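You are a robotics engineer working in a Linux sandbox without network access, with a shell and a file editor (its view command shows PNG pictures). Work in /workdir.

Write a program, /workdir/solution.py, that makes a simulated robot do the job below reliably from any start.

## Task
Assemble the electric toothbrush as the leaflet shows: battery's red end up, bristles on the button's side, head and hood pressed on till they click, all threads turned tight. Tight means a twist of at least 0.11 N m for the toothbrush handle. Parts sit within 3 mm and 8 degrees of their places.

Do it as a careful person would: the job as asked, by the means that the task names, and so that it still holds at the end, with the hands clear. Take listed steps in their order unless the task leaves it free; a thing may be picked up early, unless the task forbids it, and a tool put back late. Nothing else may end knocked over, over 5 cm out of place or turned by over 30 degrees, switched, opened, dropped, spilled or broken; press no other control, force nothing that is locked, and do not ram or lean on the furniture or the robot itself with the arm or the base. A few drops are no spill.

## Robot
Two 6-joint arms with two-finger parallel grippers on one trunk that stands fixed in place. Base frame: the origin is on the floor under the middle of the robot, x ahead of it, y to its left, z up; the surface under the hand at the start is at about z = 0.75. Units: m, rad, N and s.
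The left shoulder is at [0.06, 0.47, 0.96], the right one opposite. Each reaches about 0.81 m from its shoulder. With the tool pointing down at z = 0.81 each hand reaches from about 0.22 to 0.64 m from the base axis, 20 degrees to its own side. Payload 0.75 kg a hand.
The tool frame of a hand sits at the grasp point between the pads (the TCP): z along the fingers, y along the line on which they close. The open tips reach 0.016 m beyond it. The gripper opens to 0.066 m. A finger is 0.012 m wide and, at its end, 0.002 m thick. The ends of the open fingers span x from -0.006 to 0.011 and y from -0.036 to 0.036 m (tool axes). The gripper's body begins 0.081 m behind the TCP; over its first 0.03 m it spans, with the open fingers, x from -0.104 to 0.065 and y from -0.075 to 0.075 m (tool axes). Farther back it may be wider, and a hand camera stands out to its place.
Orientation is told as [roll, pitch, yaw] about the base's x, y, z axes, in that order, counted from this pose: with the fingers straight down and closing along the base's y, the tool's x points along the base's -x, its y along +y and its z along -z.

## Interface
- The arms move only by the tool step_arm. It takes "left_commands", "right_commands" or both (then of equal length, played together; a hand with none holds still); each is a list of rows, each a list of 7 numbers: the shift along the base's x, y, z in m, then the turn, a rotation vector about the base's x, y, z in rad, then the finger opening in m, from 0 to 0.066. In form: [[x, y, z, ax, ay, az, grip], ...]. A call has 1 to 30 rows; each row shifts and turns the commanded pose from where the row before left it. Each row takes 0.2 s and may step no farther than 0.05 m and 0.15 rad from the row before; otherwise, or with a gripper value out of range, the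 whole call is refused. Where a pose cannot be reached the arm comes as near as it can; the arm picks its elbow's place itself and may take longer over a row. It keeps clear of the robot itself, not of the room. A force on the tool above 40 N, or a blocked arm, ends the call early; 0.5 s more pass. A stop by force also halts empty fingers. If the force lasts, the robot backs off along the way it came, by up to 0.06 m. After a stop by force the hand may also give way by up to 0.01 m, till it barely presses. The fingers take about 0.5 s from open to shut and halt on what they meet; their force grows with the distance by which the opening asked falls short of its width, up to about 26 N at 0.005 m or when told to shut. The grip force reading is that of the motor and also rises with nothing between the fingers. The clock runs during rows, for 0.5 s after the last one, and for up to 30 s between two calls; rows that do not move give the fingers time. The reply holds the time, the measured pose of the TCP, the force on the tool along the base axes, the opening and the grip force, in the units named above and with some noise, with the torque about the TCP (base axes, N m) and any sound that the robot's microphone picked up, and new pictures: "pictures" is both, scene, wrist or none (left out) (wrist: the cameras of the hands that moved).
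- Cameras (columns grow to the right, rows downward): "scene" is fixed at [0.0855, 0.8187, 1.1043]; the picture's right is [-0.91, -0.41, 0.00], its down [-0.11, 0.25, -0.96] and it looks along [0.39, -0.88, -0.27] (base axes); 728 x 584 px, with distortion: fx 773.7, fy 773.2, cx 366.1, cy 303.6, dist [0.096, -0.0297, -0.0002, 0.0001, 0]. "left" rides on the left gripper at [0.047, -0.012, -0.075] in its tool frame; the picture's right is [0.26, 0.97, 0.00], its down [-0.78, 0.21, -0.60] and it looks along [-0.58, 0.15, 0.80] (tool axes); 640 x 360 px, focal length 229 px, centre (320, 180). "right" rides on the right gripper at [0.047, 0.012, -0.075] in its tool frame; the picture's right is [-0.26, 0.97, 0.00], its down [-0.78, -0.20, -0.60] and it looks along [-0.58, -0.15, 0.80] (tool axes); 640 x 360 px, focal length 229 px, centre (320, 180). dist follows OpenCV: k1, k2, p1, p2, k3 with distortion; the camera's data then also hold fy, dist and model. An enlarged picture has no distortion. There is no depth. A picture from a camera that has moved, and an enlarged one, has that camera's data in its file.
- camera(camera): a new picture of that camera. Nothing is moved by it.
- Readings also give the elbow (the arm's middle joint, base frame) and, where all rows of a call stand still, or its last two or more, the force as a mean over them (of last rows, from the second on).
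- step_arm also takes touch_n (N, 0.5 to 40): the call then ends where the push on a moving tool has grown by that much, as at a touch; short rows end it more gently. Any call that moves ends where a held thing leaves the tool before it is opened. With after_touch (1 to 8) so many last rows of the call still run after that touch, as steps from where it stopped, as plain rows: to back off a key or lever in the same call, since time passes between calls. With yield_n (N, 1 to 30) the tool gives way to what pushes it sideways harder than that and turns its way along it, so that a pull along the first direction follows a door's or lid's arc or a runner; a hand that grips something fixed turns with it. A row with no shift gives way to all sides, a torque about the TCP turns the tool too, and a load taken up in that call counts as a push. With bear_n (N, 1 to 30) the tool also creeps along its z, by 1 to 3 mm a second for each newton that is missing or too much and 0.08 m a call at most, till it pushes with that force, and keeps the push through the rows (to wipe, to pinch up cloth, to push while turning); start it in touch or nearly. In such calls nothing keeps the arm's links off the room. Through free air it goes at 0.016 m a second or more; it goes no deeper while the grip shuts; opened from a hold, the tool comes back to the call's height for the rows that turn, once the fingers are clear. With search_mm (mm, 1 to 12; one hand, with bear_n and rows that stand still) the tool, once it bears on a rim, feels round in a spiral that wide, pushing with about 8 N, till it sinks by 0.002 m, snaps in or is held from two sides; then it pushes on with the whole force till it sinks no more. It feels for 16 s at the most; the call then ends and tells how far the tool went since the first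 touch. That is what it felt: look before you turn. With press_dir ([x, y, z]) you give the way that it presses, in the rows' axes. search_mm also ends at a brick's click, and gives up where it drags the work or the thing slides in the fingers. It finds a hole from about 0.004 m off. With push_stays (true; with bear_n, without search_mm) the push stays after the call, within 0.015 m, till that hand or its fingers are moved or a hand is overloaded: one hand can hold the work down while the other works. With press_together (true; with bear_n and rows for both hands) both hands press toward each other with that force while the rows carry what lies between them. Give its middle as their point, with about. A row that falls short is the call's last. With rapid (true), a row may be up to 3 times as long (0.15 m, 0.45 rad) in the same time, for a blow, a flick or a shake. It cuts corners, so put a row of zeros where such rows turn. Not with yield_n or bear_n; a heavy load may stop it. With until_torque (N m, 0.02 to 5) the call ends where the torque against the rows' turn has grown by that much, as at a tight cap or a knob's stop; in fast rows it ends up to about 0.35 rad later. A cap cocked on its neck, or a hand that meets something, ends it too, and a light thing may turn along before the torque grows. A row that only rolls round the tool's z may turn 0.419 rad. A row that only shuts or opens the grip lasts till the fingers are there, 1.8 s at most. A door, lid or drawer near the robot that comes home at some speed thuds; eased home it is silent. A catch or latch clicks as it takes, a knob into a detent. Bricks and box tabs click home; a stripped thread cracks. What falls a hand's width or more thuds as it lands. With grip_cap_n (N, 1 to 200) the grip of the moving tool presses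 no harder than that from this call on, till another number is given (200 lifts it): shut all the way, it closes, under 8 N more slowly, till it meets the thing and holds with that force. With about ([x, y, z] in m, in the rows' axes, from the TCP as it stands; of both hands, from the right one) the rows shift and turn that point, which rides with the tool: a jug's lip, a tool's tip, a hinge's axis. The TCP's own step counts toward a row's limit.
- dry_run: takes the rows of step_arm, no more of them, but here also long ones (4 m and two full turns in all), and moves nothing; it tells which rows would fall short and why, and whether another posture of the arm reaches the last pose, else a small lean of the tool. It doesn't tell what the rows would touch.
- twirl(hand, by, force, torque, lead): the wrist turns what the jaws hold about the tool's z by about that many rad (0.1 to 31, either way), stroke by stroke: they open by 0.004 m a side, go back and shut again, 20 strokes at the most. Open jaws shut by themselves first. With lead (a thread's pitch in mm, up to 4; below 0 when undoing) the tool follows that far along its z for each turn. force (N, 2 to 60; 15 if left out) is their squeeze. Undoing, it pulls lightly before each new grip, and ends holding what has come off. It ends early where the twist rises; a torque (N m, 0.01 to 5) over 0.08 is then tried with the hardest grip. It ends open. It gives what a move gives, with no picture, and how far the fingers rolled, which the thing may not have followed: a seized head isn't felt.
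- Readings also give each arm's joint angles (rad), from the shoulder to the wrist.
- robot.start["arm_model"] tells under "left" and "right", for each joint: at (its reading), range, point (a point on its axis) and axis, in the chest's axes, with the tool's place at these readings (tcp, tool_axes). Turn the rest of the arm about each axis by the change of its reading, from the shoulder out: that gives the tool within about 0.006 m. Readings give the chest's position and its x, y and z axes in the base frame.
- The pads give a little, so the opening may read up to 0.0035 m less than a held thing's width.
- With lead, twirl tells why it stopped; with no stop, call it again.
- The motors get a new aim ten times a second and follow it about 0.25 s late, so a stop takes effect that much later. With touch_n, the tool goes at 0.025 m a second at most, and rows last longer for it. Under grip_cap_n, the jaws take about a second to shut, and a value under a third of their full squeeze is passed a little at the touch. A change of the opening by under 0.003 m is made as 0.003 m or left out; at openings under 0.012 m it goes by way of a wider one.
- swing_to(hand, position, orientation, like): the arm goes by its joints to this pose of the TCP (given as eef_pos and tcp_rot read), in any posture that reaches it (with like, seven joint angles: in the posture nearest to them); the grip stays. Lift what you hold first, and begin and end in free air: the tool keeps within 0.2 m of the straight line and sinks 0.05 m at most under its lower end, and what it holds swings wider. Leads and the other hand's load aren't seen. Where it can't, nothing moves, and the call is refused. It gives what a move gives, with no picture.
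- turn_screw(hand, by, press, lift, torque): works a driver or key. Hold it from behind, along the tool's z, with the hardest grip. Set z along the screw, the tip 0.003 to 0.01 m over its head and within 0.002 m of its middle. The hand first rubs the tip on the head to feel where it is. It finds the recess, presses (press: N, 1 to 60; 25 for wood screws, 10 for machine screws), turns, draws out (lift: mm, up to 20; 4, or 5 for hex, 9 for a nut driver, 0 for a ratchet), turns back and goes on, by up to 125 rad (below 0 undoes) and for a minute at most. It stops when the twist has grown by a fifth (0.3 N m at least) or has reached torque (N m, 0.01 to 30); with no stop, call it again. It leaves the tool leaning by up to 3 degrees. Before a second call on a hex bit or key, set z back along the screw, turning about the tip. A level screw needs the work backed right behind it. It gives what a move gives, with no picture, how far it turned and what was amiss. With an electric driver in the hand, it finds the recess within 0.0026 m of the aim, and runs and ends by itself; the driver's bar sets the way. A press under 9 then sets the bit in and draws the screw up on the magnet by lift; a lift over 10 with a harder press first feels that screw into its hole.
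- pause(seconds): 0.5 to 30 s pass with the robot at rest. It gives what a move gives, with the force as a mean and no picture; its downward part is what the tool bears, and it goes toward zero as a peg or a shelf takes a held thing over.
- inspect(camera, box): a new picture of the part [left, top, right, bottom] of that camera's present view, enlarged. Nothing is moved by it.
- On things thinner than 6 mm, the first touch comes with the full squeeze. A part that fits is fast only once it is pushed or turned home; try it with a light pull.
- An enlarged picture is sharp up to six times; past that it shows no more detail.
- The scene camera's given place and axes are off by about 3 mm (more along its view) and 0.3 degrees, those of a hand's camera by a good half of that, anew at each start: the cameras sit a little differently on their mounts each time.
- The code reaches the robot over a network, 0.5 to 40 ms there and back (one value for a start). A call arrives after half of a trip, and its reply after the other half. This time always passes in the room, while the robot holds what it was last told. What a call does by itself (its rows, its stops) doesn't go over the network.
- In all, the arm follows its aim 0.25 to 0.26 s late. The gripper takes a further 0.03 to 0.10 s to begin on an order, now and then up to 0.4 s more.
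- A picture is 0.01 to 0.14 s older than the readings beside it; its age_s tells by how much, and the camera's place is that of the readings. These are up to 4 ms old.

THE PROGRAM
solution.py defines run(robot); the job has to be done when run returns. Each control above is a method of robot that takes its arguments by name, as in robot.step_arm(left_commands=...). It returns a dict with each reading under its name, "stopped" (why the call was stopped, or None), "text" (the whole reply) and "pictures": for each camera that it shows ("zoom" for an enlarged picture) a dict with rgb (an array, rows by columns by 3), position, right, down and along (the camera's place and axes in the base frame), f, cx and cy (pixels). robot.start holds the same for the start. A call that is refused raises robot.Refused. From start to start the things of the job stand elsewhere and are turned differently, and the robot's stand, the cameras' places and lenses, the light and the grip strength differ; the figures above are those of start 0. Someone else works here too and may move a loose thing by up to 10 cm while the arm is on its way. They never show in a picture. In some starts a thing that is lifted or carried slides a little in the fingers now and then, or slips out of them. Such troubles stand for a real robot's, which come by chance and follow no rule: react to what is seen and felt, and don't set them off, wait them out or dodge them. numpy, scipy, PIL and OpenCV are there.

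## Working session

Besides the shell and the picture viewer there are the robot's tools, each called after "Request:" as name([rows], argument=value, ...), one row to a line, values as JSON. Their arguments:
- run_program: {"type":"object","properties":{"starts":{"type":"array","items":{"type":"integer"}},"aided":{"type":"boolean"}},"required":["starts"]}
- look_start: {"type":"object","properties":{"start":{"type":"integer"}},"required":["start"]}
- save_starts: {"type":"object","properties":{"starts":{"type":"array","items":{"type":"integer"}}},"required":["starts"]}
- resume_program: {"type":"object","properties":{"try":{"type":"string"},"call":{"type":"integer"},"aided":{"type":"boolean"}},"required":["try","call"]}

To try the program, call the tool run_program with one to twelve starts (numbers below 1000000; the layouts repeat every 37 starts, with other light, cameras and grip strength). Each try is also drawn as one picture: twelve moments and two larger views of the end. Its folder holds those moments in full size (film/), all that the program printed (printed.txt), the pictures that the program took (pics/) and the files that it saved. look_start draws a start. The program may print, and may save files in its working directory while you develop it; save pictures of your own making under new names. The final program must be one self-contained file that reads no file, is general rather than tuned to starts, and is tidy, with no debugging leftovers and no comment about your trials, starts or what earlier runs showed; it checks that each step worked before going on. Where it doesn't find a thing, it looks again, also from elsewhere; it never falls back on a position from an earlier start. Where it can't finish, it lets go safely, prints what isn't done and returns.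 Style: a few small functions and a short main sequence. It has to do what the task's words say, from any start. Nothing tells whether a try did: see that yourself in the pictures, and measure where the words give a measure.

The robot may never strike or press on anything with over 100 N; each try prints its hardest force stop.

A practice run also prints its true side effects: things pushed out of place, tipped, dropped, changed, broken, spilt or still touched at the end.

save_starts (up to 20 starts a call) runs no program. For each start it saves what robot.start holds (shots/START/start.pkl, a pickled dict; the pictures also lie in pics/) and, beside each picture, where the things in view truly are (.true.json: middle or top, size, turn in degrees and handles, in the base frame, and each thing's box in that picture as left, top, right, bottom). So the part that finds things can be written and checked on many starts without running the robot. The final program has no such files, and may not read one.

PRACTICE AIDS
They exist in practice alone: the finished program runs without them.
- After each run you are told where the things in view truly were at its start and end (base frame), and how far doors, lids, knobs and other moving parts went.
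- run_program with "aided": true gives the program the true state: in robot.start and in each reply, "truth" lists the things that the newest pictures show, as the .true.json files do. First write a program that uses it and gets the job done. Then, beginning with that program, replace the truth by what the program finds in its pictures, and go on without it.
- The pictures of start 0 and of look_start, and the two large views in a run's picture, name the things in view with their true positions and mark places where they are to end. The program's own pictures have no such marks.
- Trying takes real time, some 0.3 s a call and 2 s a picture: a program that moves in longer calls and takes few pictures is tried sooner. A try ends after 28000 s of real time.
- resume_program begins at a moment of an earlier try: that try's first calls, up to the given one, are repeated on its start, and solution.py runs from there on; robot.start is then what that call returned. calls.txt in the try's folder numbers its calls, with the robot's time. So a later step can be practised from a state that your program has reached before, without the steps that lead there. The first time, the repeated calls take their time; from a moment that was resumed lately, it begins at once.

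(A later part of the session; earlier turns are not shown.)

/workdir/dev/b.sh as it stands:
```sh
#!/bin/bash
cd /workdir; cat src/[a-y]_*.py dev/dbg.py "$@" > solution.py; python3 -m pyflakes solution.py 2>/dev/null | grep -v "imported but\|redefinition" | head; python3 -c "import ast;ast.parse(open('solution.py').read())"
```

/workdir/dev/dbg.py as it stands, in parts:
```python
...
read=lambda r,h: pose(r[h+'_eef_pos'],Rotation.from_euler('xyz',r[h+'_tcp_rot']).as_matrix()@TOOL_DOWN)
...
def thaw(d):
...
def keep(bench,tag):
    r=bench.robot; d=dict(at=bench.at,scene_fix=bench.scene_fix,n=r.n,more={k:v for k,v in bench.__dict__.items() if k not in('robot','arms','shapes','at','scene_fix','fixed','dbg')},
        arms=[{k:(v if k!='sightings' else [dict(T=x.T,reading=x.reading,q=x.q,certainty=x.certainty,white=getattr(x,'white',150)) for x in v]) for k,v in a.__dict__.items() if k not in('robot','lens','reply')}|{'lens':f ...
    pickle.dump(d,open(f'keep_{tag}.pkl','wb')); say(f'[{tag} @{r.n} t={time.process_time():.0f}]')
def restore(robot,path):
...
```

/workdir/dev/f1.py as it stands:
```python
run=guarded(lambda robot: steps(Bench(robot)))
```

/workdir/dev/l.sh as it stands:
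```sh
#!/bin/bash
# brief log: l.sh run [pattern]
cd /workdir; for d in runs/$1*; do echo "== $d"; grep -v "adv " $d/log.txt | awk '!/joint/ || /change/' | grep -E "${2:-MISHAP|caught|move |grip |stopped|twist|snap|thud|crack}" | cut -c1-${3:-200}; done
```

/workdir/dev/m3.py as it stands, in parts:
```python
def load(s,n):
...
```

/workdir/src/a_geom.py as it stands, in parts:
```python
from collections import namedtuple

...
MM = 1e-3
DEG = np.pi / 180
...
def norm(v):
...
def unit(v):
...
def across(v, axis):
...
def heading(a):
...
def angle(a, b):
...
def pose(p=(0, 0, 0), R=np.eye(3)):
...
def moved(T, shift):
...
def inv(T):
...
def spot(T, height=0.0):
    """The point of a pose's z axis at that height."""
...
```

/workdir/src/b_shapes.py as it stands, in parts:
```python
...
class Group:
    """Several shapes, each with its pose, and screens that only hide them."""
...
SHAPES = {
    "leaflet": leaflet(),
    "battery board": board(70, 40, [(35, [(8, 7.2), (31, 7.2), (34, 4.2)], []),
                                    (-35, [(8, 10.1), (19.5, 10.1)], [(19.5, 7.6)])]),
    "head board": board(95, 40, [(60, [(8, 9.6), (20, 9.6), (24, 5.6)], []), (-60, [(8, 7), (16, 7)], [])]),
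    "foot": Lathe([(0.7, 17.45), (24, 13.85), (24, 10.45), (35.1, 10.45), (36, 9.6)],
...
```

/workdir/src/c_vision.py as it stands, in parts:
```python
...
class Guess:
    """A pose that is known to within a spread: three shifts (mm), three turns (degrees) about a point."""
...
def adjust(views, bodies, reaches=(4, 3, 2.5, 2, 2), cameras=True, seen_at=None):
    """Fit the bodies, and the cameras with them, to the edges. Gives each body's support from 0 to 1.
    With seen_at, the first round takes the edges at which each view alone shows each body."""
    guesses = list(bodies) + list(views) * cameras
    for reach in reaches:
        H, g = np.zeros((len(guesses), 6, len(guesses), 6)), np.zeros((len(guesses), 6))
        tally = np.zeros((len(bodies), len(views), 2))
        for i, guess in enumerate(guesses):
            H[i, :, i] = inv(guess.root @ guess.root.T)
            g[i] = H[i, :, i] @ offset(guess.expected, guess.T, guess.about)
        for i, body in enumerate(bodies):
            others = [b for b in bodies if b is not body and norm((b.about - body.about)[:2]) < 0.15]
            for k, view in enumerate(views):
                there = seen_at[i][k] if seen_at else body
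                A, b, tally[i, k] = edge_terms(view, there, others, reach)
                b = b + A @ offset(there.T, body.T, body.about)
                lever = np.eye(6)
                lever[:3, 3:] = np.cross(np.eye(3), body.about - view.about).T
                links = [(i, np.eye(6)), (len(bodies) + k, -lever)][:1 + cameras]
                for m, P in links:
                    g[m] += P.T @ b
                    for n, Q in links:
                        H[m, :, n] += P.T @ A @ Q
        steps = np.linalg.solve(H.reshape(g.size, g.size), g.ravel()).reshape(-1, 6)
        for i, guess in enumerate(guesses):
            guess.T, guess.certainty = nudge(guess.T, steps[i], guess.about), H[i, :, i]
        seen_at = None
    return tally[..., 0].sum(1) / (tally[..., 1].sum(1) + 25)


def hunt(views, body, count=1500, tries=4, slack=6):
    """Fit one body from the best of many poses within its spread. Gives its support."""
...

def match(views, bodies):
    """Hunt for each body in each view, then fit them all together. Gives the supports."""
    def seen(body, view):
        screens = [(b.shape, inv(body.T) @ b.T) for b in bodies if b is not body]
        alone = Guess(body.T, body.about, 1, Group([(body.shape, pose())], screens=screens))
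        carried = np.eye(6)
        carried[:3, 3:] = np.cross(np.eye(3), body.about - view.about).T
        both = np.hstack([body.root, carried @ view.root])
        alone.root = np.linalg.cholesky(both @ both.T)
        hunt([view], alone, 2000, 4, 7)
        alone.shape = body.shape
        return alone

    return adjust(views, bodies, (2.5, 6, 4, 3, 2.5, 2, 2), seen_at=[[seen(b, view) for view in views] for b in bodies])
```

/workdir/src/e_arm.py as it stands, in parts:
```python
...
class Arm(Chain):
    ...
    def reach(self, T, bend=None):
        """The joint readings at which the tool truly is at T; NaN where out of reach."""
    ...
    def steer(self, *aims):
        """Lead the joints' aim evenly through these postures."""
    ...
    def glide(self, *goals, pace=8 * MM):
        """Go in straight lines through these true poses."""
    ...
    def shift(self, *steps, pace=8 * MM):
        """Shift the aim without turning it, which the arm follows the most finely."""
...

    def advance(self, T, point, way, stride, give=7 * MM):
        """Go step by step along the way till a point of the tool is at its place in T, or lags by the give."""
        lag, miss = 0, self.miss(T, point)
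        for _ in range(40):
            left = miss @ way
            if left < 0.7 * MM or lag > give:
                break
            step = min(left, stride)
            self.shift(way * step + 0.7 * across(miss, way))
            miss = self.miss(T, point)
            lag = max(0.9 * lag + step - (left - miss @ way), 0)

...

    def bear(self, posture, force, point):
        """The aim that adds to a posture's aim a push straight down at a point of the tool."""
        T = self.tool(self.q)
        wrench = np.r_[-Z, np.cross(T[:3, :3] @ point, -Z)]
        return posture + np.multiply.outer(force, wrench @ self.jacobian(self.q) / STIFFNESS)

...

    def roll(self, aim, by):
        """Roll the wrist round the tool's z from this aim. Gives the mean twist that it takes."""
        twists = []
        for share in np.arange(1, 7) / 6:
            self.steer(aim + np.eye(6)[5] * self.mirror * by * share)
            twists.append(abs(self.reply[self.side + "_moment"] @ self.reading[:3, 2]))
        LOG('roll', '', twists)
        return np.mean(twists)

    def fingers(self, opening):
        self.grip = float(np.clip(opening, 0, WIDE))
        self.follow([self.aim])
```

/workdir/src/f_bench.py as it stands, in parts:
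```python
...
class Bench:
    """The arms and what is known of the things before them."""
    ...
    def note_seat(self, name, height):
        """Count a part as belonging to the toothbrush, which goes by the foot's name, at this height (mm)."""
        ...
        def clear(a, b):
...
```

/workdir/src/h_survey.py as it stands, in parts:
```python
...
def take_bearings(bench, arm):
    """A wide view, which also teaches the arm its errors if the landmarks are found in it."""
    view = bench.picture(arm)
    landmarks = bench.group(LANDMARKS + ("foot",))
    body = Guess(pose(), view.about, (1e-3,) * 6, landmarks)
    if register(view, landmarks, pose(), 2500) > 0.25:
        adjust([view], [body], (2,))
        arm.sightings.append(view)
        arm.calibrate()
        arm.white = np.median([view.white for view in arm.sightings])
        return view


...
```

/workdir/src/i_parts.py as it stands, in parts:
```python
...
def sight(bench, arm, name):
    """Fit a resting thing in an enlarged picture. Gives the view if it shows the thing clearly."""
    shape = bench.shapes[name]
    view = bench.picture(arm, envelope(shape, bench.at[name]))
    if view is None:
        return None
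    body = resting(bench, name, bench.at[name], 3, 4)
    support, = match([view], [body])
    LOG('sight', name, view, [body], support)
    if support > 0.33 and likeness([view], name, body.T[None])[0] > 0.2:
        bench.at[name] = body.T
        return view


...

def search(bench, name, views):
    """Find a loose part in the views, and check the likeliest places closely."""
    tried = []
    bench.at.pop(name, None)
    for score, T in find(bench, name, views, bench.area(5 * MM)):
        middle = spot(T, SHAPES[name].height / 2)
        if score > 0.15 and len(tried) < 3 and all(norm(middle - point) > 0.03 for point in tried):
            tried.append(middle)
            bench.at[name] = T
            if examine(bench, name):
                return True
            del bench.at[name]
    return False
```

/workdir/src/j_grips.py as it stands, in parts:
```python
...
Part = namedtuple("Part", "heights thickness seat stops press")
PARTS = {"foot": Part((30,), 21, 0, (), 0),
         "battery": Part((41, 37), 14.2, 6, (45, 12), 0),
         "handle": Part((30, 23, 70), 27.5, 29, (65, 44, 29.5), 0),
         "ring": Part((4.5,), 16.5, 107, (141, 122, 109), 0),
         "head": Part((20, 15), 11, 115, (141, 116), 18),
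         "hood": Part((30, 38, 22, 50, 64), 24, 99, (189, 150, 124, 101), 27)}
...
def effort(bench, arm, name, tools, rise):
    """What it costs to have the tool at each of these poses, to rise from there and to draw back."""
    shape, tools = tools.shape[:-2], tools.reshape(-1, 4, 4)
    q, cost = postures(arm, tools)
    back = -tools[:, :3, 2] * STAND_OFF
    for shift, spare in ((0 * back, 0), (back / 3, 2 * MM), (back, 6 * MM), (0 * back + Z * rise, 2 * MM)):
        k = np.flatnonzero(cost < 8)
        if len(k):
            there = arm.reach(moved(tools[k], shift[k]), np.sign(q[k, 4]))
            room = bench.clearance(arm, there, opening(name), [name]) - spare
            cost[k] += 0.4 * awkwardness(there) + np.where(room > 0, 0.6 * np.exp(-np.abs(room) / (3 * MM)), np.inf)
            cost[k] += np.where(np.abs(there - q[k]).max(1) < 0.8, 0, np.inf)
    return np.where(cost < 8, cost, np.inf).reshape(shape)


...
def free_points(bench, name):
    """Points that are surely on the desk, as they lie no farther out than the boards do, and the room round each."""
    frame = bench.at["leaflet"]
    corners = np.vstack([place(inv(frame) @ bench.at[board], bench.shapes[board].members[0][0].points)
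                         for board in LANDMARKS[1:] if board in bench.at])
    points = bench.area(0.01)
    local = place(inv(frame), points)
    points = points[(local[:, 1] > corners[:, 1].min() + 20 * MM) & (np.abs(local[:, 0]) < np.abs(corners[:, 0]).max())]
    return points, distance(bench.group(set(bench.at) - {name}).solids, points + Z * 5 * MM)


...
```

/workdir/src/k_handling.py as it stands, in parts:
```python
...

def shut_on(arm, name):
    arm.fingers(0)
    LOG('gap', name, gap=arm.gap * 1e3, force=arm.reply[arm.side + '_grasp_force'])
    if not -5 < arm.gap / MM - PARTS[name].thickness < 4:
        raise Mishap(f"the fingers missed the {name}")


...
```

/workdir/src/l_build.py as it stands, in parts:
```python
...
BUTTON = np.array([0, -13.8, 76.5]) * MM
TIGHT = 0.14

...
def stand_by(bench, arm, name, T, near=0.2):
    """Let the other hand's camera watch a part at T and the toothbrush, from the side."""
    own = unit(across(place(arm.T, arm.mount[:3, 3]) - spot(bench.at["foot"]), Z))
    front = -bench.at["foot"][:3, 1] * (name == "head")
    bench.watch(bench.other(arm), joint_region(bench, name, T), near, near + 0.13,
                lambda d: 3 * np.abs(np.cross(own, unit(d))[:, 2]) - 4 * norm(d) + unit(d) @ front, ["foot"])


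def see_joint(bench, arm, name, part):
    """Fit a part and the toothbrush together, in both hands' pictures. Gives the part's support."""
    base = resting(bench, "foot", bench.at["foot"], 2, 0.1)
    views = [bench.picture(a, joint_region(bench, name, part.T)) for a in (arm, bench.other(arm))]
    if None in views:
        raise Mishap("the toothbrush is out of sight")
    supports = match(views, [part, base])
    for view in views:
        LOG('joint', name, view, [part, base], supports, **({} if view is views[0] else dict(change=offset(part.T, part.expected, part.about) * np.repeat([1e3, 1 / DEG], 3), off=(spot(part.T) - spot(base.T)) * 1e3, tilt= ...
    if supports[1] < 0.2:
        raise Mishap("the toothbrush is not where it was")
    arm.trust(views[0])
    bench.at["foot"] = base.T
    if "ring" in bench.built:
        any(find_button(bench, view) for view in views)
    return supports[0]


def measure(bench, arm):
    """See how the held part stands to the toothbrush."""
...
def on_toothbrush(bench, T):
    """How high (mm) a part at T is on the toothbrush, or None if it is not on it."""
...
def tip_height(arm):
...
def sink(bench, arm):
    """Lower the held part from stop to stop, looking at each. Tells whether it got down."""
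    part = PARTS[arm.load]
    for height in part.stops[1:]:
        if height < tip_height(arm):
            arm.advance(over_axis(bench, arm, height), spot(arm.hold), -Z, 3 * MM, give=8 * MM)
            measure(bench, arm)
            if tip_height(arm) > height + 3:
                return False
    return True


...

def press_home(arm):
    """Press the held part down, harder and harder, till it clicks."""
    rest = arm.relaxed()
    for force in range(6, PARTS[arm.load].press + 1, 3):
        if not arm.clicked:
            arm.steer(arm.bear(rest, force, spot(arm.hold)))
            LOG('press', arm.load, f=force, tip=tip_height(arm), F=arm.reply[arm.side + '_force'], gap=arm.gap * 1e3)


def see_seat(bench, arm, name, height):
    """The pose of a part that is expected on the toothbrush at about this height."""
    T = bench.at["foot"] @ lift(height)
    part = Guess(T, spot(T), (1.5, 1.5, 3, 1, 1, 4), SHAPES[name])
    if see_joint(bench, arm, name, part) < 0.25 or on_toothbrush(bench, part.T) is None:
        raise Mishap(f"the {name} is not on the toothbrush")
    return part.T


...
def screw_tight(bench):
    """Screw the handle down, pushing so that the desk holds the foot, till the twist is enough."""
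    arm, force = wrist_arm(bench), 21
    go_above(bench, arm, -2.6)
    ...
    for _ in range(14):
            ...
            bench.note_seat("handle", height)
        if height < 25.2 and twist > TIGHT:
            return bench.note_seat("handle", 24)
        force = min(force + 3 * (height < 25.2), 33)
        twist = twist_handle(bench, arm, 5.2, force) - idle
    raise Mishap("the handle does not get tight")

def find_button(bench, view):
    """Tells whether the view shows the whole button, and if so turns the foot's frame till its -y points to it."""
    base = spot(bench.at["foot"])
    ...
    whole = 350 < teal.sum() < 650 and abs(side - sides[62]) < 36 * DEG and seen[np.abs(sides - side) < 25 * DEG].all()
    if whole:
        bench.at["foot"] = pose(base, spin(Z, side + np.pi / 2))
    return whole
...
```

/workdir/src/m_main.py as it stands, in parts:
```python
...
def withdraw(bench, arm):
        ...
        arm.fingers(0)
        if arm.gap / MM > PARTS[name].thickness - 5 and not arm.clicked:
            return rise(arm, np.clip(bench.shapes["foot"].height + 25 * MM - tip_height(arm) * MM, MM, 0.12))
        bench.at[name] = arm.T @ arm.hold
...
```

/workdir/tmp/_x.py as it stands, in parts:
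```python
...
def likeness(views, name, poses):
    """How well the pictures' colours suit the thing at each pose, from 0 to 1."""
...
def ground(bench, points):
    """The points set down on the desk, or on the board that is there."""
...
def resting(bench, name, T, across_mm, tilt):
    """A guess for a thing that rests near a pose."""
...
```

View /workdir/tmp/a.png

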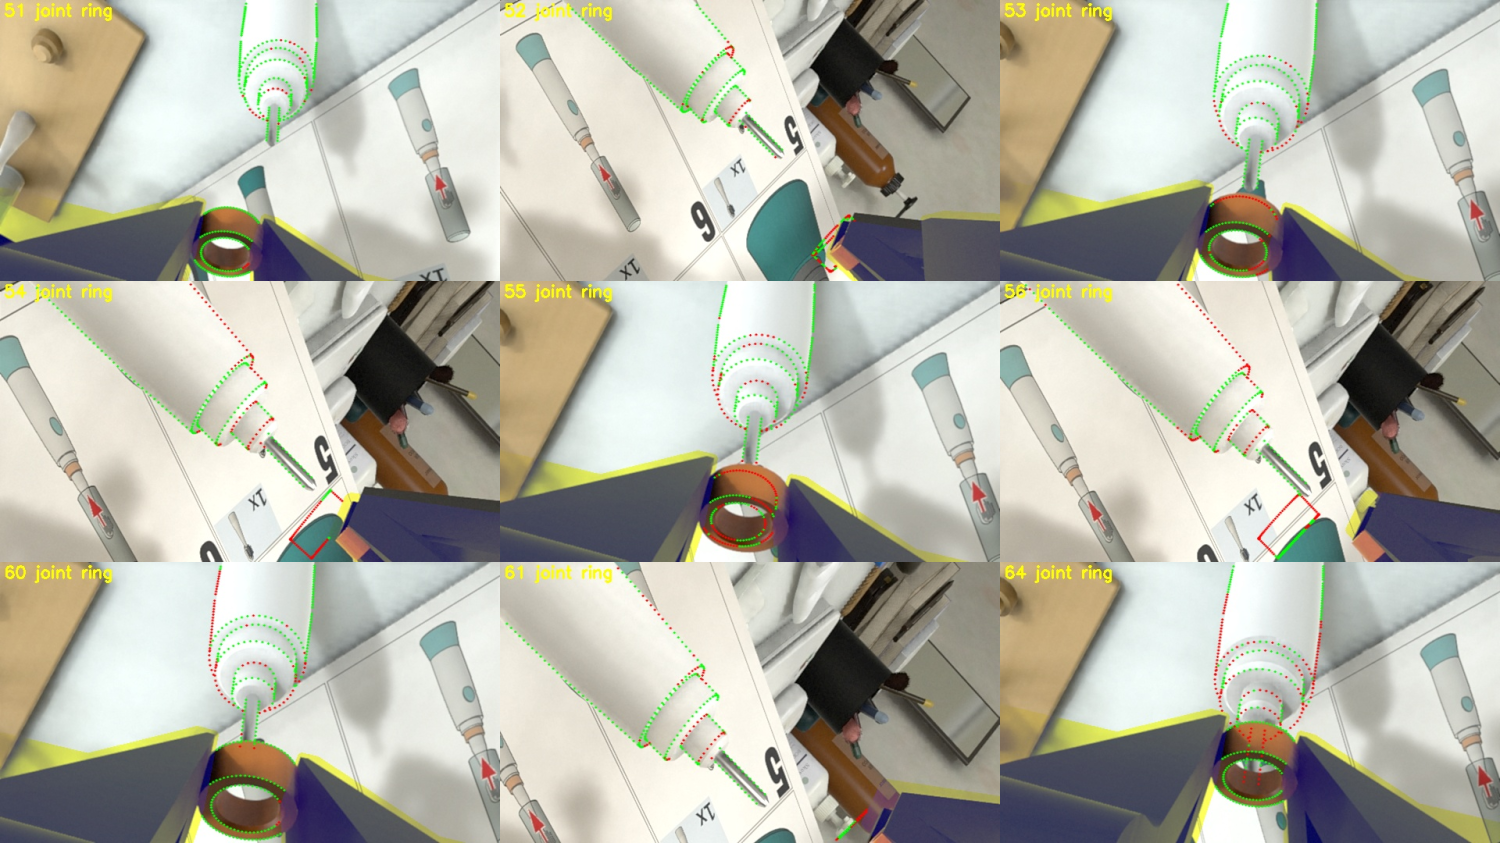

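```bash
cd /workdir; cat > dev/ed.py <<'EOF'
def sub(f,a,b,cnt=1):
    f='/workdir/src/'+f if '/' not in f else f
    s=open(f).read(); assert a in s,(f,a); open(f,'w').write(s.replace(a,b,cnt))
def cut(f,a,b,new):
    f='/workdir/src/'+f if '/' not in f else f
    s=open(f).read(); i=s.index(a); j=s.index(b,i) if b else len(s); open(f,'w').write(s[:i]+new+s[j:])
EOF
PYTHONPATH=dev python3 - <<'EOF'
from ed import *
sub('c_vision.py','''    With seen_at, the first round takes the edges at which each view alone shows each body."""''','''    With seen_at, the first round takes the edges at which each view alone shows each body, where it does."""''')
sub('c_vision.py','''                there = seen_at[i][k] if seen_at else body
''','''                there = body if seen_at is None else seen_at.get((body, view))
                if there is None:
                    continue
''')
cut('c_vision.py','def match(',None,'''def match(views, bodies):
    """Hunt for each body in each view, then fit them all together, without a find that spoils the fit.
    Gives the supports."""
    finds, start = {}, {guess: guess.T for guess in bodies + views}
    for body, view in itertools.product(bodies, views):
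        screens = [(b.shape, inv(body.T) @ b.T) for b in bodies if b is not body]
        alone = Guess(body.T, body.about, 1, Group([(body.shape, pose())], screens=screens))
        carried = np.eye(6)
        carried[:3, 3:] = np.cross(np.eye(3), body.about - view.about).T
        both = np.hstack([body.root, carried @ view.root])
        alone.root = np.linalg.cholesky(both @ both.T)
        if hunt([view], alone, 2000, 4, 7) > 0.25:
            finds[body, view], alone.shape = alone, body.shape

    def fit(without):
        for guess, T in start.items():
            guess.T = T
        kept = {pair: find for pair, find in finds.items() if pair != without}
        return adjust(views, bodies, (2.5, 6, 4, 3, 2.5, 2, 2), seen_at=kept)

    return fit(max([None, *finds][:1 + len(finds) * (len(finds) > 1)],
                   key=lambda without: fit(without).sum() + 0.02 * (without is None)))
''')
sub('a_geom.py','from collections','import itertools\nfrom collections')
cut('e_arm.py','    def advance(','    def bear(','''    def advance(self, T, point, way, stride, give=6 * MM):
        """Go step by step along the way till a point of the tool is at its place in T; ease off if it is held up."""
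        lag, miss = 0, self.miss(T, point)
        for _ in range(40):
            left = miss @ way
            if left < 0.7 * MM:
                return
            step = min(left, stride)
            self.shift(way * step + 0.7 * across(miss, way))
            miss = self.miss(T, point)
            lag = max(lag + step - 1.15 * (left - miss @ way), 0)
            if lag > give or lag > give / 3 and self.reply[self.side + "_force"] @ way < -20:
                return self.shift(-way * lag)

    def approach(self, T, point, way, within):
        """Bring a point of the tool to its place in T, arriving along the way, so that friction acts alike."""
        for _ in range(3):
            self.glide(moved(T, -way * 32 * MM), moved(T, -way * 20 * MM))
            self.advance(moved(T, -way * 8 * MM), point, way, 3 * MM, 12 * MM)
            self.advance(T, point, way, 3 * MM, 4 * MM)
            if norm(across(self.miss(T, point), way)) < within:
                break

''')
cut('e_arm.py','    def roll(','    def fingers','''    def roll(self, aim, by):
        """Roll the wrist round the tool's z from this aim. Gives the twist that it takes toward the end."""
        twists = []
        for share in (0.4, 0.5, 0.6, 0.7, 0.8, 0.9, 1):
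            self.steer(aim + np.eye(6)[5] * self.mirror * by * share)
            twists.append(-np.sign(by) * (self.reply[self.side + "_moment"] @ self.reading[:3, 2]))
        LOG('roll', '', twists)
        return np.mean(twists)

''')
sub('h_survey.py','''        arm.sightings.append(view)
''','''        arm.sightings = arm.sightings[-11:] + [view]
''')
sub('m_main.py','''            search(bench, name, views)
''','''            search(bench, name, views)
    for view in views:
        view.maps.clear()
''')
sub('i_parts.py','''    if support > 0.33 and likeness([view], name, body.T[None])[0] > 0.2:''','''    if support > 0.33 and (name == "foot" or likeness([view], name, body.T[None])[0] > 0.2):''')
sub('j_grips.py','Part((30,), 21, 0, (), 0)','Part((35,), 27, 0, (), 0)')
sub('j_grips.py','(141, 122, 109)','(141, 122, 110)')
sub('j_grips.py','(141, 116), 18','(141, 125), 21')
sub('j_grips.py','((0 * back, 0), (back / 3, 2 * MM)','((0 * back, 0.5 * MM), (back / 3, 2 * MM)')
sub('j_grips.py','''    points = points[(local''','''    points = ground(bench, points)[(local''')
sub('k_handling.py','''not -5 < arm.gap / MM - PARTS[name].thickness < 4''','''not grips_it(arm, name)''')
sub('k_handling.py','''def shut_on(''','''def grips_it(arm, name):
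    return 0.6 * PARTS[name].thickness < arm.gap / MM < PARTS[name].thickness + 3.5


def shut_on(''')
f='l_build.py'
sub(f,'TIGHT = 0.14','TIGHT, SURELY_TIGHT = 0.125, 0.17')
sub(f,'''lambda d: 3 * np.abs(np.cross(own, unit(d))[:, 2]) - 4 * norm(d) + unit(d) @ front, ["foot"])''','''lambda d: (unit(d) @ front - 4 * norm(d) - 2 * unit(d)[:, 2] ** 2
                           - 3 * np.abs(np.abs(unit(across(d, Z)) @ own) - 0.45)), ["foot"])''')
sub(f,'any(find_button(bench, view) for view in views)','any(find_button(bench, view, within=5 * DEG) for view in views)')
sub(f,'''def find_button(bench, view):
    """Tells whether the view shows the whole button, and if so turns the foot's frame till its -y points to it."""''','''def find_button(bench, view, within=0.0):
    """Tells whether the view shows the whole button; if so, the foot's -y is made to point to it within that angle."""''')
sub(f,'''    if whole:
''','''    if whole and angle(heading(side), -bench.at["foot"][:3, 1]) > within:
''')
sub(f,'supports[1] < 0.2:','supports[1] < 0.27:')
sub(f,'''-Z, 3 * MM, give=8 * MM)
            measure(bench, arm)
            if tip_height(arm) > height + 3:''','''-Z, 3 * MM)
            measure(bench, arm)
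            if tip_height(arm) > height + 2.7:''')
cut(f,'def press_home','def see_seat','''def press_home(arm):
    """Press the held part down, harder and harder, till it clicks."""
    T, part, force = arm.T, PARTS[arm.load], 6
    while not arm.clicked and force <= part.press and tip_height(arm) > part.seat - 8:
        before = tip_height(arm)
        arm.steer(arm.bear(arm.reach(moved(T, Z * (arm.T - T)[2, 3])) + arm.sag, force, spot(arm.hold)))
        LOG('press', arm.load, f=force, tip=tip_height(arm), F=arm.reply[arm.side + '_force'], gap=arm.gap * 1e3, side=(arm.T - T)[:2, 3] * 1e3)
        force += 3 * (tip_height(arm) > before - 1)


''')
sub(f,'''        if height < 25.2 and twist > TIGHT:
            return bench.note_seat("handle", 24)
        force = min(force + 3 * (height < 25.2), 33)
''','''        if height < 25.3 and twist > (SURELY_TIGHT if force < 33 else TIGHT):
            return bench.note_seat("handle", 24)
        force = min(force + 4 * (height < 25.3), 33)
''')
sub('m_main.py','''        if arm.gap / MM > PARTS[name].thickness - 5 and not arm.clicked:
''','''        down = "foot" in bench.at and (on_toothbrush(bench, arm.T @ arm.hold) or np.inf) < PARTS[name].stops[-1] + 2.7
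        if grips_it(arm, name) and not down:
''')
s=open('/workdir/dev/dbg.py').read()
s=s.replace("t={time.process_time():.0f}]","t={time.process_time():.0f} {__import__(\"resource\").getrusage(0).ru_maxrss//1024}MB]")
open('/workdir/dev/dbg.py','w').write(s)
EOF
cat > dev/t4.py <<'EOF'
# replay a logged joint fit
LOG=lambda *a,**k: None
b=Bench.__new__(Bench); b.shapes=dict(SHAPES); b.built={'foot':0}; b.note_seat('handle',24)
for n in (51,53,55,62,64,68,70):
    V=[pickle.load(open(f'runs/041_start45/v{k:03d}.pkl','rb')) for k in (n,n+1)]; views=[thaw(v[0]) for v in V]
    for v in views: v.T=v.expected
    (P,Pe),(B,Be)=V[0][1]; t0=time.time()
    part=Guess(Pe,spot(Pe,4.5*MM),(1.5,1.5,1.5,2,2,2),SHAPES['ring']); base=resting(b,'foot',Be,2,.1)
    s=match(views,[part,base]); print(n,s,(spot(part.T)-spot(Pe))*1e3,'old',(spot(P)-spot(Pe))*1e3,round(time.time()-t0,1))
EOF
dev/x.sh dev/t4.py
```

```text
51 [0.505 0.556] [-0.719 -1.275 -0.617] old [ 0.523 -1.923 -1.736] 1.3
53 [0.529 0.549] [-0.825  0.118  1.764] old [ 2.    -2.092 -3.127] 1.3
55 [0.343 0.553] [-0.677  0.328  1.379] old [ 3.715 -3.933 -9.642] 1.3
62 [0.586 0.523] [ 0.163 -1.014  2.952] old [ 2.346 -2.687 -4.16 ] 1.3
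64 [0.54  0.382] [-1.717  0.942  3.893] old [-1.443  1.213  3.888] 1.3
68 [0.578 0.532] [-0.195 -0.136  1.412] old [ 1.807 -2.022 -4.333] 1.2
70 [0.577 0.511] [-1.362  1.079  3.952] old [ 1.928 -1.889 -4.565] 1.3
```

```bash
cd /workdir; dev/b.sh dev/f1.py; rm -f runs/0[0-3]*/views*.pkl; du -sh runs; df -h /workdir | tail -1; (while true; do echo $(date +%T) $(free -m | awk '/Mem/{print $3}') $(ps -eo rss,pcpu,comm --sort=-rss | head -9 | tail -8 | awk '{printf "%d/%d ", $1/1024,$2}'); sleep 60; done > tmp/mem.log 2>&1 &)
```

```text
2.4G	runs
/dev/vda        252G  3.9G   78G   5% /
```

Request:
run_program(starts=[49,48,75,82], aided=true)

```text
start 49: the program ran to its end; ended at 918 s after 763 calls; force stops 1, the hardest at 40 N; side effects: none; picture: runs/042_start49/film.png
truly, at the start (base frame, m): toothbrush foot middle [0.515, -0.012, 0.768], turned -79.0 degrees; toothbrush battery middle [0.429, 0.125, 0.783], turned -31.0 degrees; colour ring middle [0.474, -0.092, 0.77], turned -94.0 degrees; toothbrush handle middle [0.481, 0.13, 0.771], turned -130.0 degrees; brush head middle [0.469, -0.152, 0.79], turned -94.0 degrees; toothbrush hood middle [0.507, -0.153, 0.77], turned -111.0 degrees; battery board middle [0.461, 0.14, 0.767], turned -118.0 degrees; brush head board middle [0.47, -0.152, 0.762], turned -94.0 degrees; toothbrush leaflet middle [0.665, -0.01, 0.883], turned -90.0 degrees; right desk drawer middle [0.49, -0.003, 0.649], slid to 0.0 (shut 0.0, open 0.35)
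truly, at the end (base frame, m): toothbrush foot middle [0.419, 0.03, 0.768], turned 105.0 degrees; colour ring middle [0.419, 0.03, 0.861], turned -104.0 degrees; toothbrush handle middle [0.419, 0.03, 0.828], turned -39.0 degrees; brush head middle [0.419, 0.029, 0.897], turned -38.0 degrees; toothbrush hood middle [0.419, 0.03, 0.892], turned 116.0 degrees
truly, parts that move: right desk drawer slides from 0 (shut) to 350 (open) mm: 0 at the start, 0 to 0 on the way, 0 at the end; left desk drawer slides from 0 (shut) to 350 (open) mm: 0 at the start, 0 to 0 on the way, 0 at the end; laptop lid turns from 0 (shut) to 135 (open) degrees: -0 at the start, -0 to -0 on the way, -0 at the end; hand soap pump slides from 0 (shut) to 13 (open) mm: -0 at the start, -0 to -0 on the way, -0 at the end
0@0 1@61 2@102 3@153 4@239 Mishap: the left arm stopped: stopped in row 2 (left hand): the force on the tool passed its limit at 40 N (the readings are from after the stop); the commanded pose is now the measured one
5@445 6@502 7@615 Mishap: the hood is not where it was
DONE

start 48: the program ran to its end; ended at 737 s after 688 calls; force stops 0; side effects: none; picture: runs/042_start48/film.png
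truly, at the start (base frame, m): toothbrush foot middle [0.549, 0.203, 0.768], turned -86.0 degrees; toothbrush battery middle [0.489, 0.377, 0.783], turned -85.0 degrees; colour ring middle [0.476, 0.092, 0.77], turned -75.0 degrees; toothbrush handle middle [0.517, 0.31, 0.771], turned -172.0 degrees; brush head middle [0.491, 0.034, 0.79], turned -75.0 degrees; toothbrush hood middle [0.494, -0.056, 0.77], turned 30.0 degrees; brush head board middle [0.491, 0.034, 0.762], turned -75.0 degrees; battery board middle [0.501, 0.347, 0.767], turned -98.0 degrees; toothbrush leaflet middle [0.695, 0.172, 0.883], turned -87.0 degrees; right desk drawer middle [0.54, 0.197, 0.649], slid to 0.0 (shut 0.0, open 0.35)
truly, at the end (base frame, m): toothbrush foot middle [0.455, 0.186, 0.768], turned -64.0 degrees; colour ring middle [0.455, 0.186, 0.861], turned 121.0 degrees; toothbrush handle middle [0.455, 0.186, 0.828], turned -110.0 degrees; brush head middle [0.454, 0.186, 0.897], turned -100.0 degrees; toothbrush hood middle [0.455, 0.186, 0.892], turned -139.0 degrees; battery board middle [0.499, 0.347, 0.767], turned -100.0 degrees
truly, parts that move: right desk drawer slides from 0 (shut) to 350 (open) mm: 0 at the start, 0 to 0 on the way, 0 at the end; left desk drawer slides from 0 (shut) to 350 (open) mm: 0 at the start, 0 to 0 on the way, 0 at the end
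0@0 1@61 2@99 3@151 4@224 5@318 6@373 7@473 DONE

start 75: the program ran to its end; ended at 1203 s after 931 calls; force stops 0; side effects: none; picture: runs/042_start75/film.png
truly, at the start (base frame, m): toothbrush foot middle [0.377, 0.065, 0.768], turned -92.0 degrees; toothbrush battery middle [0.394, 0.348, 0.757], turned 178.0 degrees; colour ring middle [0.322, -0.068, 0.77], turned -72.0 degrees; toothbrush handle middle [0.421, 0.268, 0.769], turned -79.0 degrees; brush head middle [0.34, -0.125, 0.79], turned -72.0 degrees; toothbrush hood middle [0.378, -0.111, 0.77], turned 88.0 degrees; brush head board middle [0.34, -0.125, 0.762], turned -72.0 degrees; battery board middle [0.37, 0.25, 0.767], turned -90.0 degrees; toothbrush leaflet middle [0.565, 0.09, 0.883], turned -90.0 degrees
truly, at the end (base frame, m): toothbrush foot middle [0.393, 0.07, 0.768], turned -131.0 degrees; colour ring middle [0.393, 0.07, 0.861], turned -54.0 degrees; toothbrush handle middle [0.393, 0.07, 0.828], turned 79.0 degrees; brush head middle [0.34, -0.125, 0.79], turned -75.0 degrees; toothbrush hood middle [0.483, -0.208, 0.762], turned 42.0 degrees; toothbrush leaflet middle [0.565, 0.09, 0.883], turned -90.0 degrees; brush head board middle [0.341, -0.125, 0.762], turned -72.0 degrees; battery board middle [0.37, 0.25, 0.767], turned -90.0 degrees; hand soap pump middle [0.726, -0.086, 0.937], slid to -0.0 (shut 0.0, open 0.013); hand soap bottle collar middle [0.734, -0.093, 0.836], turned -132.0 degrees; hand soap bottle middle [0.734, -0.093, 0.828], turned -132.0 degrees; pointed cap middle [0.727, 0.035, 0.841], turned -90.0 degrees; round cap middle [0.733, 0.001, 0.829], turned -82.0 degrees; saline bottle middle [0.727, 0.035, 0.787],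 turned -90.0 degrees; cooling lotion bottle middle [0.733, 0.001, 0.788], turned -82.0 degrees; sprayer top middle [0.795, 0.085, 0.798], turned -80.0 degrees
truly, parts that move: laptop lid turns from 0 (shut) to 135 (open) degrees: -0 at the start, -0 to -0 on the way, -0 at the end; right desk drawer slides from 0 (shut) to 350 (open) mm: 0 at the start, 0 to 0 on the way, 0 at the end; hand soap pump slides from 0 (shut) to 13 (open) mm: -0 at the start, -0 to -0 on the way, -0 at the end
0@0 1@54 2@55 Mishap: the left arm stopped: stopped in row 10 (left hand): the held thing left the tool; the commanded pose is now the measured one
Mishap: the battery does not go on
3@414 4@490 5@637 Mishap: the ring is not where it was
6@750 Mishap: the head cannot be brought to the toothbrush
EXC SystemError('enough') [('run', 2003), ('<lambda>', 2074), ('steps', 2069), ('persevere', 1927), ('TRACE', 2061)]

start 82: the program ran to its end; ended at 876 s after 596 calls; force stops 0; side effects: tb handle on the floor; picture: runs/042_start82/film.png
truly, at the start (base frame, m): toothbrush foot middle [0.389, 0.067, 0.768], turned -78.0 degrees; toothbrush battery middle [0.399, 0.116, 0.757], turned -114.0 degrees; colour ring middle [0.341, -0.047, 0.77], turned -75.0 degrees; toothbrush handle middle [0.258, 0.177, 0.763], turned -127.0 degrees; brush head middle [0.355, -0.105, 0.79], turned -75.0 degrees; toothbrush hood middle [0.371, -0.163, 0.8], turned -75.0 degrees; brush head board middle [0.356, -0.105, 0.762], turned -75.0 degrees; battery board middle [0.372, 0.26, 0.767], turned -97.0 degrees; toothbrush leaflet middle [0.552, 0.05, 0.883], turned -88.0 degrees; right desk drawer middle [0.39, 0.097, 0.649], slid to 0.0 (shut 0.0, open 0.35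)
truly, at the end (base frame, m): toothbrush foot middle [0.389, 0.066, 0.768], turned -78.0 degrees; toothbrush battery middle [0.389, 0.067, 0.781], turned -130.0 degrees; colour ring middle [0.342, -0.046, 0.77], turned -76.0 degrees; brush head middle [0.325, -0.214, 0.782], turned -64.0 degrees; toothbrush hood middle [0.442, -0.232, 0.762], turned 64.0 degrees; toothbrush leaflet middle [0.552, 0.05, 0.883], turned -88.0 degrees; brush head board middle [0.357, -0.105, 0.762], turned -76.0 degrees; battery board middle [0.372, 0.26, 0.767], turned -97.0 degrees; right desk drawer middle [0.39, 0.097, 0.649], slid to 0.0 (shut 0.0, open 0.35); pointed cap middle [0.727, 0.035, 0.841], turned -90.0 degrees; round cap middle [0.734, 0.0, 0.829], turned -82.0 degrees; saline bottle middle [0.727, 0.035, 0.787], turned -90.0 degrees; hand soap pump middle [0.726, -0.086, 0.937], slid to -0.0 (shut 0.0, open 0.013); cooling lotion bottle middle [0.734, 0.0, 0.788], turned -82.0 degrees; hand soap bottle collar middle [0.734, -0.093, 0.836], turned -132.0 degrees; leather pouch middle [0.753, 0.198, 0.789]
truly, parts that move: right desk drawer slides from 0 (shut) to 350 (open) mm: 0 at the start, 0 to 0 on the way, 0 at the end; laptop lid turns from 0 (shut) to 135 (open) degrees: -0 at the start, -0 to -0 on the way, -0 at the end; hand soap pump slides from 0 (shut) to 13 (open) mm: -0 at the start, -0 to -0 on the way, -0 at the end; sprayer button slides from 0 (shut) to 4 (open) mm: -0 at the start, -0 to -0 on the way, -0 at the end
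0@0 1@70 2@71 Mishap: the handle is not where it was
Mishap: the head is not where it was
3@465 Mishap: the handle is not to be found
Mishap: the handle is not to be found
EXC SystemError('enough') [('run', 2003), ('<lambda>', 2074), ('steps', 2069), ('persevere', 1927), ('TRACE', 2061)]
```

```bash
cd /workdir; awk 'NR%12==3' tmp/mem.log | head -8; pkill -f "sleep 60"; grep -h "\[end\|\[m" runs/042*/log.txt | tail -3; dev/l.sh 042_start82 "MISHAP|caught|move |grip |stopped|snap|thud|crack|TRUTH|find|AT|down|sight|gap" 190 | head -90
```

```text
10:20:34 1303 290/13 285/13 282/12 275/12 17/0 15/0 15/0 15/0
10:32:35 1511 502/30 316/22 299/13 244/13 16/0 16/0 16/0 15/0
10:44:35 1386 498/15 348/25 323/16 17/0 16/0 16/0 16/0 16/0
10:56:35 596 303/16 16/0 15/0 14/0 4/0 3/0 3/0 3/0
   [m466 @466 t=302 677MB]
   [m528 @528 t=390 677MB]
   [m596 @596 t=471 677MB]
== runs/042_start82
- find ring 0.47 at=[335.7,-47.5,764.4] axis=[0.93,-0.13,-0.34]
- find battery 0.53 at=[392.2,116.9,756.1] axis=[0.92,-0.38,-0.02]
- find handle 0.45 at=[250.0,176.1,762.8] axis=[0.79,-0.62,-0.02]
- find head 0.52 at=[349.5,-105.3,789.8] axis=[-0.0,0.0,1.0]
- find hood 0.36 at=[365.3,-162.9,792.1] axis=[0.0,0.0,1.0]
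0 sight ring 0.15
1 sight ring 0.11
2 sight ring 0.29
3 sight ring 0.1
4 sight battery 0.65
6 sight handle 0.66
8 sight head 0.54
10 sight hood 0.39
12 sight hood 0.52
   TRUTH finding the parts foot[389,67,768]y-78t0 battery[399,116,757]y-114t90 ring[341,-47,770]y-75t0 handle[258,177,763]y-127t92 head[355,-105,790]y-75t0 hood[371,-163,800]y-75t0
   AT {'foot': [382, 67, 768], 'battery': [392, 116, 755], 'handle': [251, 178, 766], 'head': [350, -104, 790], 'hood': [363, -164, 796]}
   TRUTH standing the foot foot[389,67,768]y-78t0 battery[399,116,757]y-114t90 ring[341,-47,770]y-75t0 handle[258,177,763]y-127t92 head[355,-105,790]y-75t0 hood[371,-163,800]y-75t0
- grip battery cost=99.0 tilt=-125.0 left=1.0 take=0.71
- move handle to=[380.3,-307.7,763.9] axis=[-0.64,0.77,0.0] tilt=70.0 left=0.0
14 sight handle 0.6
- gap handle gap=23.7 force=33.2
- down handle miss=[-0.4,0.3,2.5]
   !106 step_arm {'heard': 'thud'}
16 sight handle 0.03
   MISHAP @108 Mishap('the handle is not where it was') fetch:1805 plan_grip:1573 make_room:1553 move:1544 put_down:1528 look_at:1433
   TRUTH mishap foot[389,67,768]y-78t0 battery[399,116,757]y-114t90 ring[341,-47,770]y-75t0 handle[498,-330,13]y87t92 head[355,-105,790]y-75t0 hood[371,-163,800]y-75t0
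- find ring 0.45 at=[335.0,-47.1,764.5] axis=[-0.88,-0.03,0.47]
- find battery 0.52 at=[392.5,116.5,756.1] axis=[0.92,-0.4,-0.02]
- find handle 0.27 at=[460.4,-134.8,764.6] axis=[-0.06,-0.99,-0.15]
- find head 0.44 at=[349.3,-105.6,790.1] axis=[-0.0,0.0,1.0]
- find hood 0.35 at=[365.1,-163.5,792.0] axis=[-0.0,-0.0,1.0]
17 sight ring 0.14
18 sight ring 0.15
19 sight ring 0.27
20 sight battery 0.69
22 sight handle 0.11
23 sight handle 0.09
24 sight handle 0.12
25 sight handle 0.09
26 sight head 0.49
28 sight hood 0.38
30 sight hood 0.49
- grip battery cost=99.0 tilt=-125.0 left=1.0 take=0.63
- move head to=[315.0,-217.5,750.0] axis=[0.0,0.0,1.0] tilt=-0.0 left=0.0
32 sight head 0.3
   MISHAP @183 Mishap('the head is not where it was') fetch:1805 plan_grip:1573 make_room:1553 move:1542 pick:1454 look_at:1433
   TRUTH mishap foot[389,67,768]y-78t0 battery[399,116,757]y-114t90 ring[341,-47,770]y-75t0 head[355,-105,790]y-75t0 hood[371,-163,800]y-75t0
- find ring 0.35 at=[332.2,-48.2,764.5] axis=[-1.0,-0.04,0.02]
- find battery 0.56 at=[392.8,115.8,756.2] axis=[0.92,-0.39,-0.02]
- find handle 0.21 at=[409.0,83.9,767.4] axis=[-0.8,-0.59,0.11]
- find head 0.45 at=[349.8,-106.7,789.9] axis=[-0.0,-0.0,1.0]
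- find hood 0.32 at=[365.2,-163.8,792.0] axis=[0.0,0.0,1.0]
33 sight ring 0.13
34 sight ring 0.16
35 sight ring 0.26
36 sight ring 0.1
37 sight battery 0.69
39 sight handle 0.2
40 sight handle 0.15
41 sight handle 0.18
42 sight handle 0.13
43 sight head 0.61
45 sight hood 0.44
47 sight hood 0.51
- grip battery cost=99.0 tilt=-125.0 left=1.0 take=0.51
- move head to=[314.9,-217.7,750.0] axis=[0.0,0.0,1.0] tilt=-0.0 left=0.0
49 sight head 0.48
- gap head gap=9.6 force=33.2
- down head miss=[-1.7,-1.6,-0.1]
51 sight head 0.42
- grip battery cost=99.0 tilt=-125.0 left=1.0 take=0.51
- move hood to=[473.6,-251.0,762.0] axis=[-0.91,0.42,0.0] tilt=125.0 left=0.0
52 sight hood 0.47
- gap hood gap=22.6 force=32.8
- down hood miss=[-1.1,-0.4,0.5]
54 sight hood 0.46
- grip battery cost=99.0 tilt=-125.0 left=1.0 take=0.51
- move battery to=[548.3,370.4,757.1] axis=[-1.0,0.0,0.0] tilt=-90.0 left=1.0
55 sight battery 0.58
- gap battery gap=12.7 force=33.1
- down battery miss=[-2.3,0.8,0.7]
57 sight battery 0.63
- grip battery cost=4.9 tilt=70.0 left=1.0 take=0.37
58 sight battery 0.54
- gap battery gap=12.7 force=33.4
   TRUTH putting the battery in foot[389,66,768]y-78t0 battery[389,67,781]y-130t0 ring[342,-46,770]y-76t0 head[325,-214,782]y-64t0 hood[442,-232,762]y64t90
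   MISHAP @465 Mishap('the handle is not to be found') fit_part:1836 fetch:1805 plan_grip:1560
   TRUTH mishap foot[389,66,768]y-78t0 battery[389,67,781]y-130t0 ring[342,-46,770]y-76t0 head[325,-214,782]y-64t0 hood[442,-232,762]y64t90
- find ring 0.39 at=[335.8,-47.9,764.7] axis=[0.7,0.71,-0.08]
```

```bash
cd /workdir; ls; wc -l src/* dev/*; ls runs | tail -20; ps aux | grep -c mem.log
```

```text
dev
old
pics
runs
shots
solution.py
src
start0
tmp
   119 src/a_geom.py
   147 src/b_shapes.py
   215 src/c_vision.py
    53 src/d_kin.py
   256 src/e_arm.py
   210 src/f_bench.py
   121 src/g_find.py
    91 src/h_survey.py
    63 src/i_parts.py
   144 src/j_grips.py
   157 src/k_handling.py
   279 src/l_build.py
    88 src/m_main.py
     2 dev/b.sh
   130 dev/dbg.py
    49 dev/e1.py
     9 dev/e10.py
    21 dev/e11.py
    16 dev/e12.py
    12 dev/e13.py
    15 dev/e2.py
    35 dev/e3.py
    44 dev/e4.py
    18 dev/e5.py
    12 dev/e6.py
    21 dev/e7.py
    17 dev/e8.py
    19 dev/e9.py
     6 dev/ed.py
     1 dev/f1.py
     3 dev/f2.py
     3 dev/l.sh
    31 dev/m2.py
    35 dev/m3.py
    18 dev/m4.py
    15 dev/m5.py
    93 dev/meas.py
     3 dev/p.sh
     9 dev/show.sh
    12 dev/t.py
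    10 dev/t1.py
    12 dev/t2.py
    27 dev/t3.py
     9 dev/t4.py
     3 dev/x.sh
  2653 total
033_start49
034_start42
035_start42
036_start42
037_start42
038_start42
039_start42
039_start49
040_start42
040_start49
041_start37
041_start38
041_start45
041_start47
041_start48
041_start49
042_start48
042_start49
042_start75
042_start82
1
```

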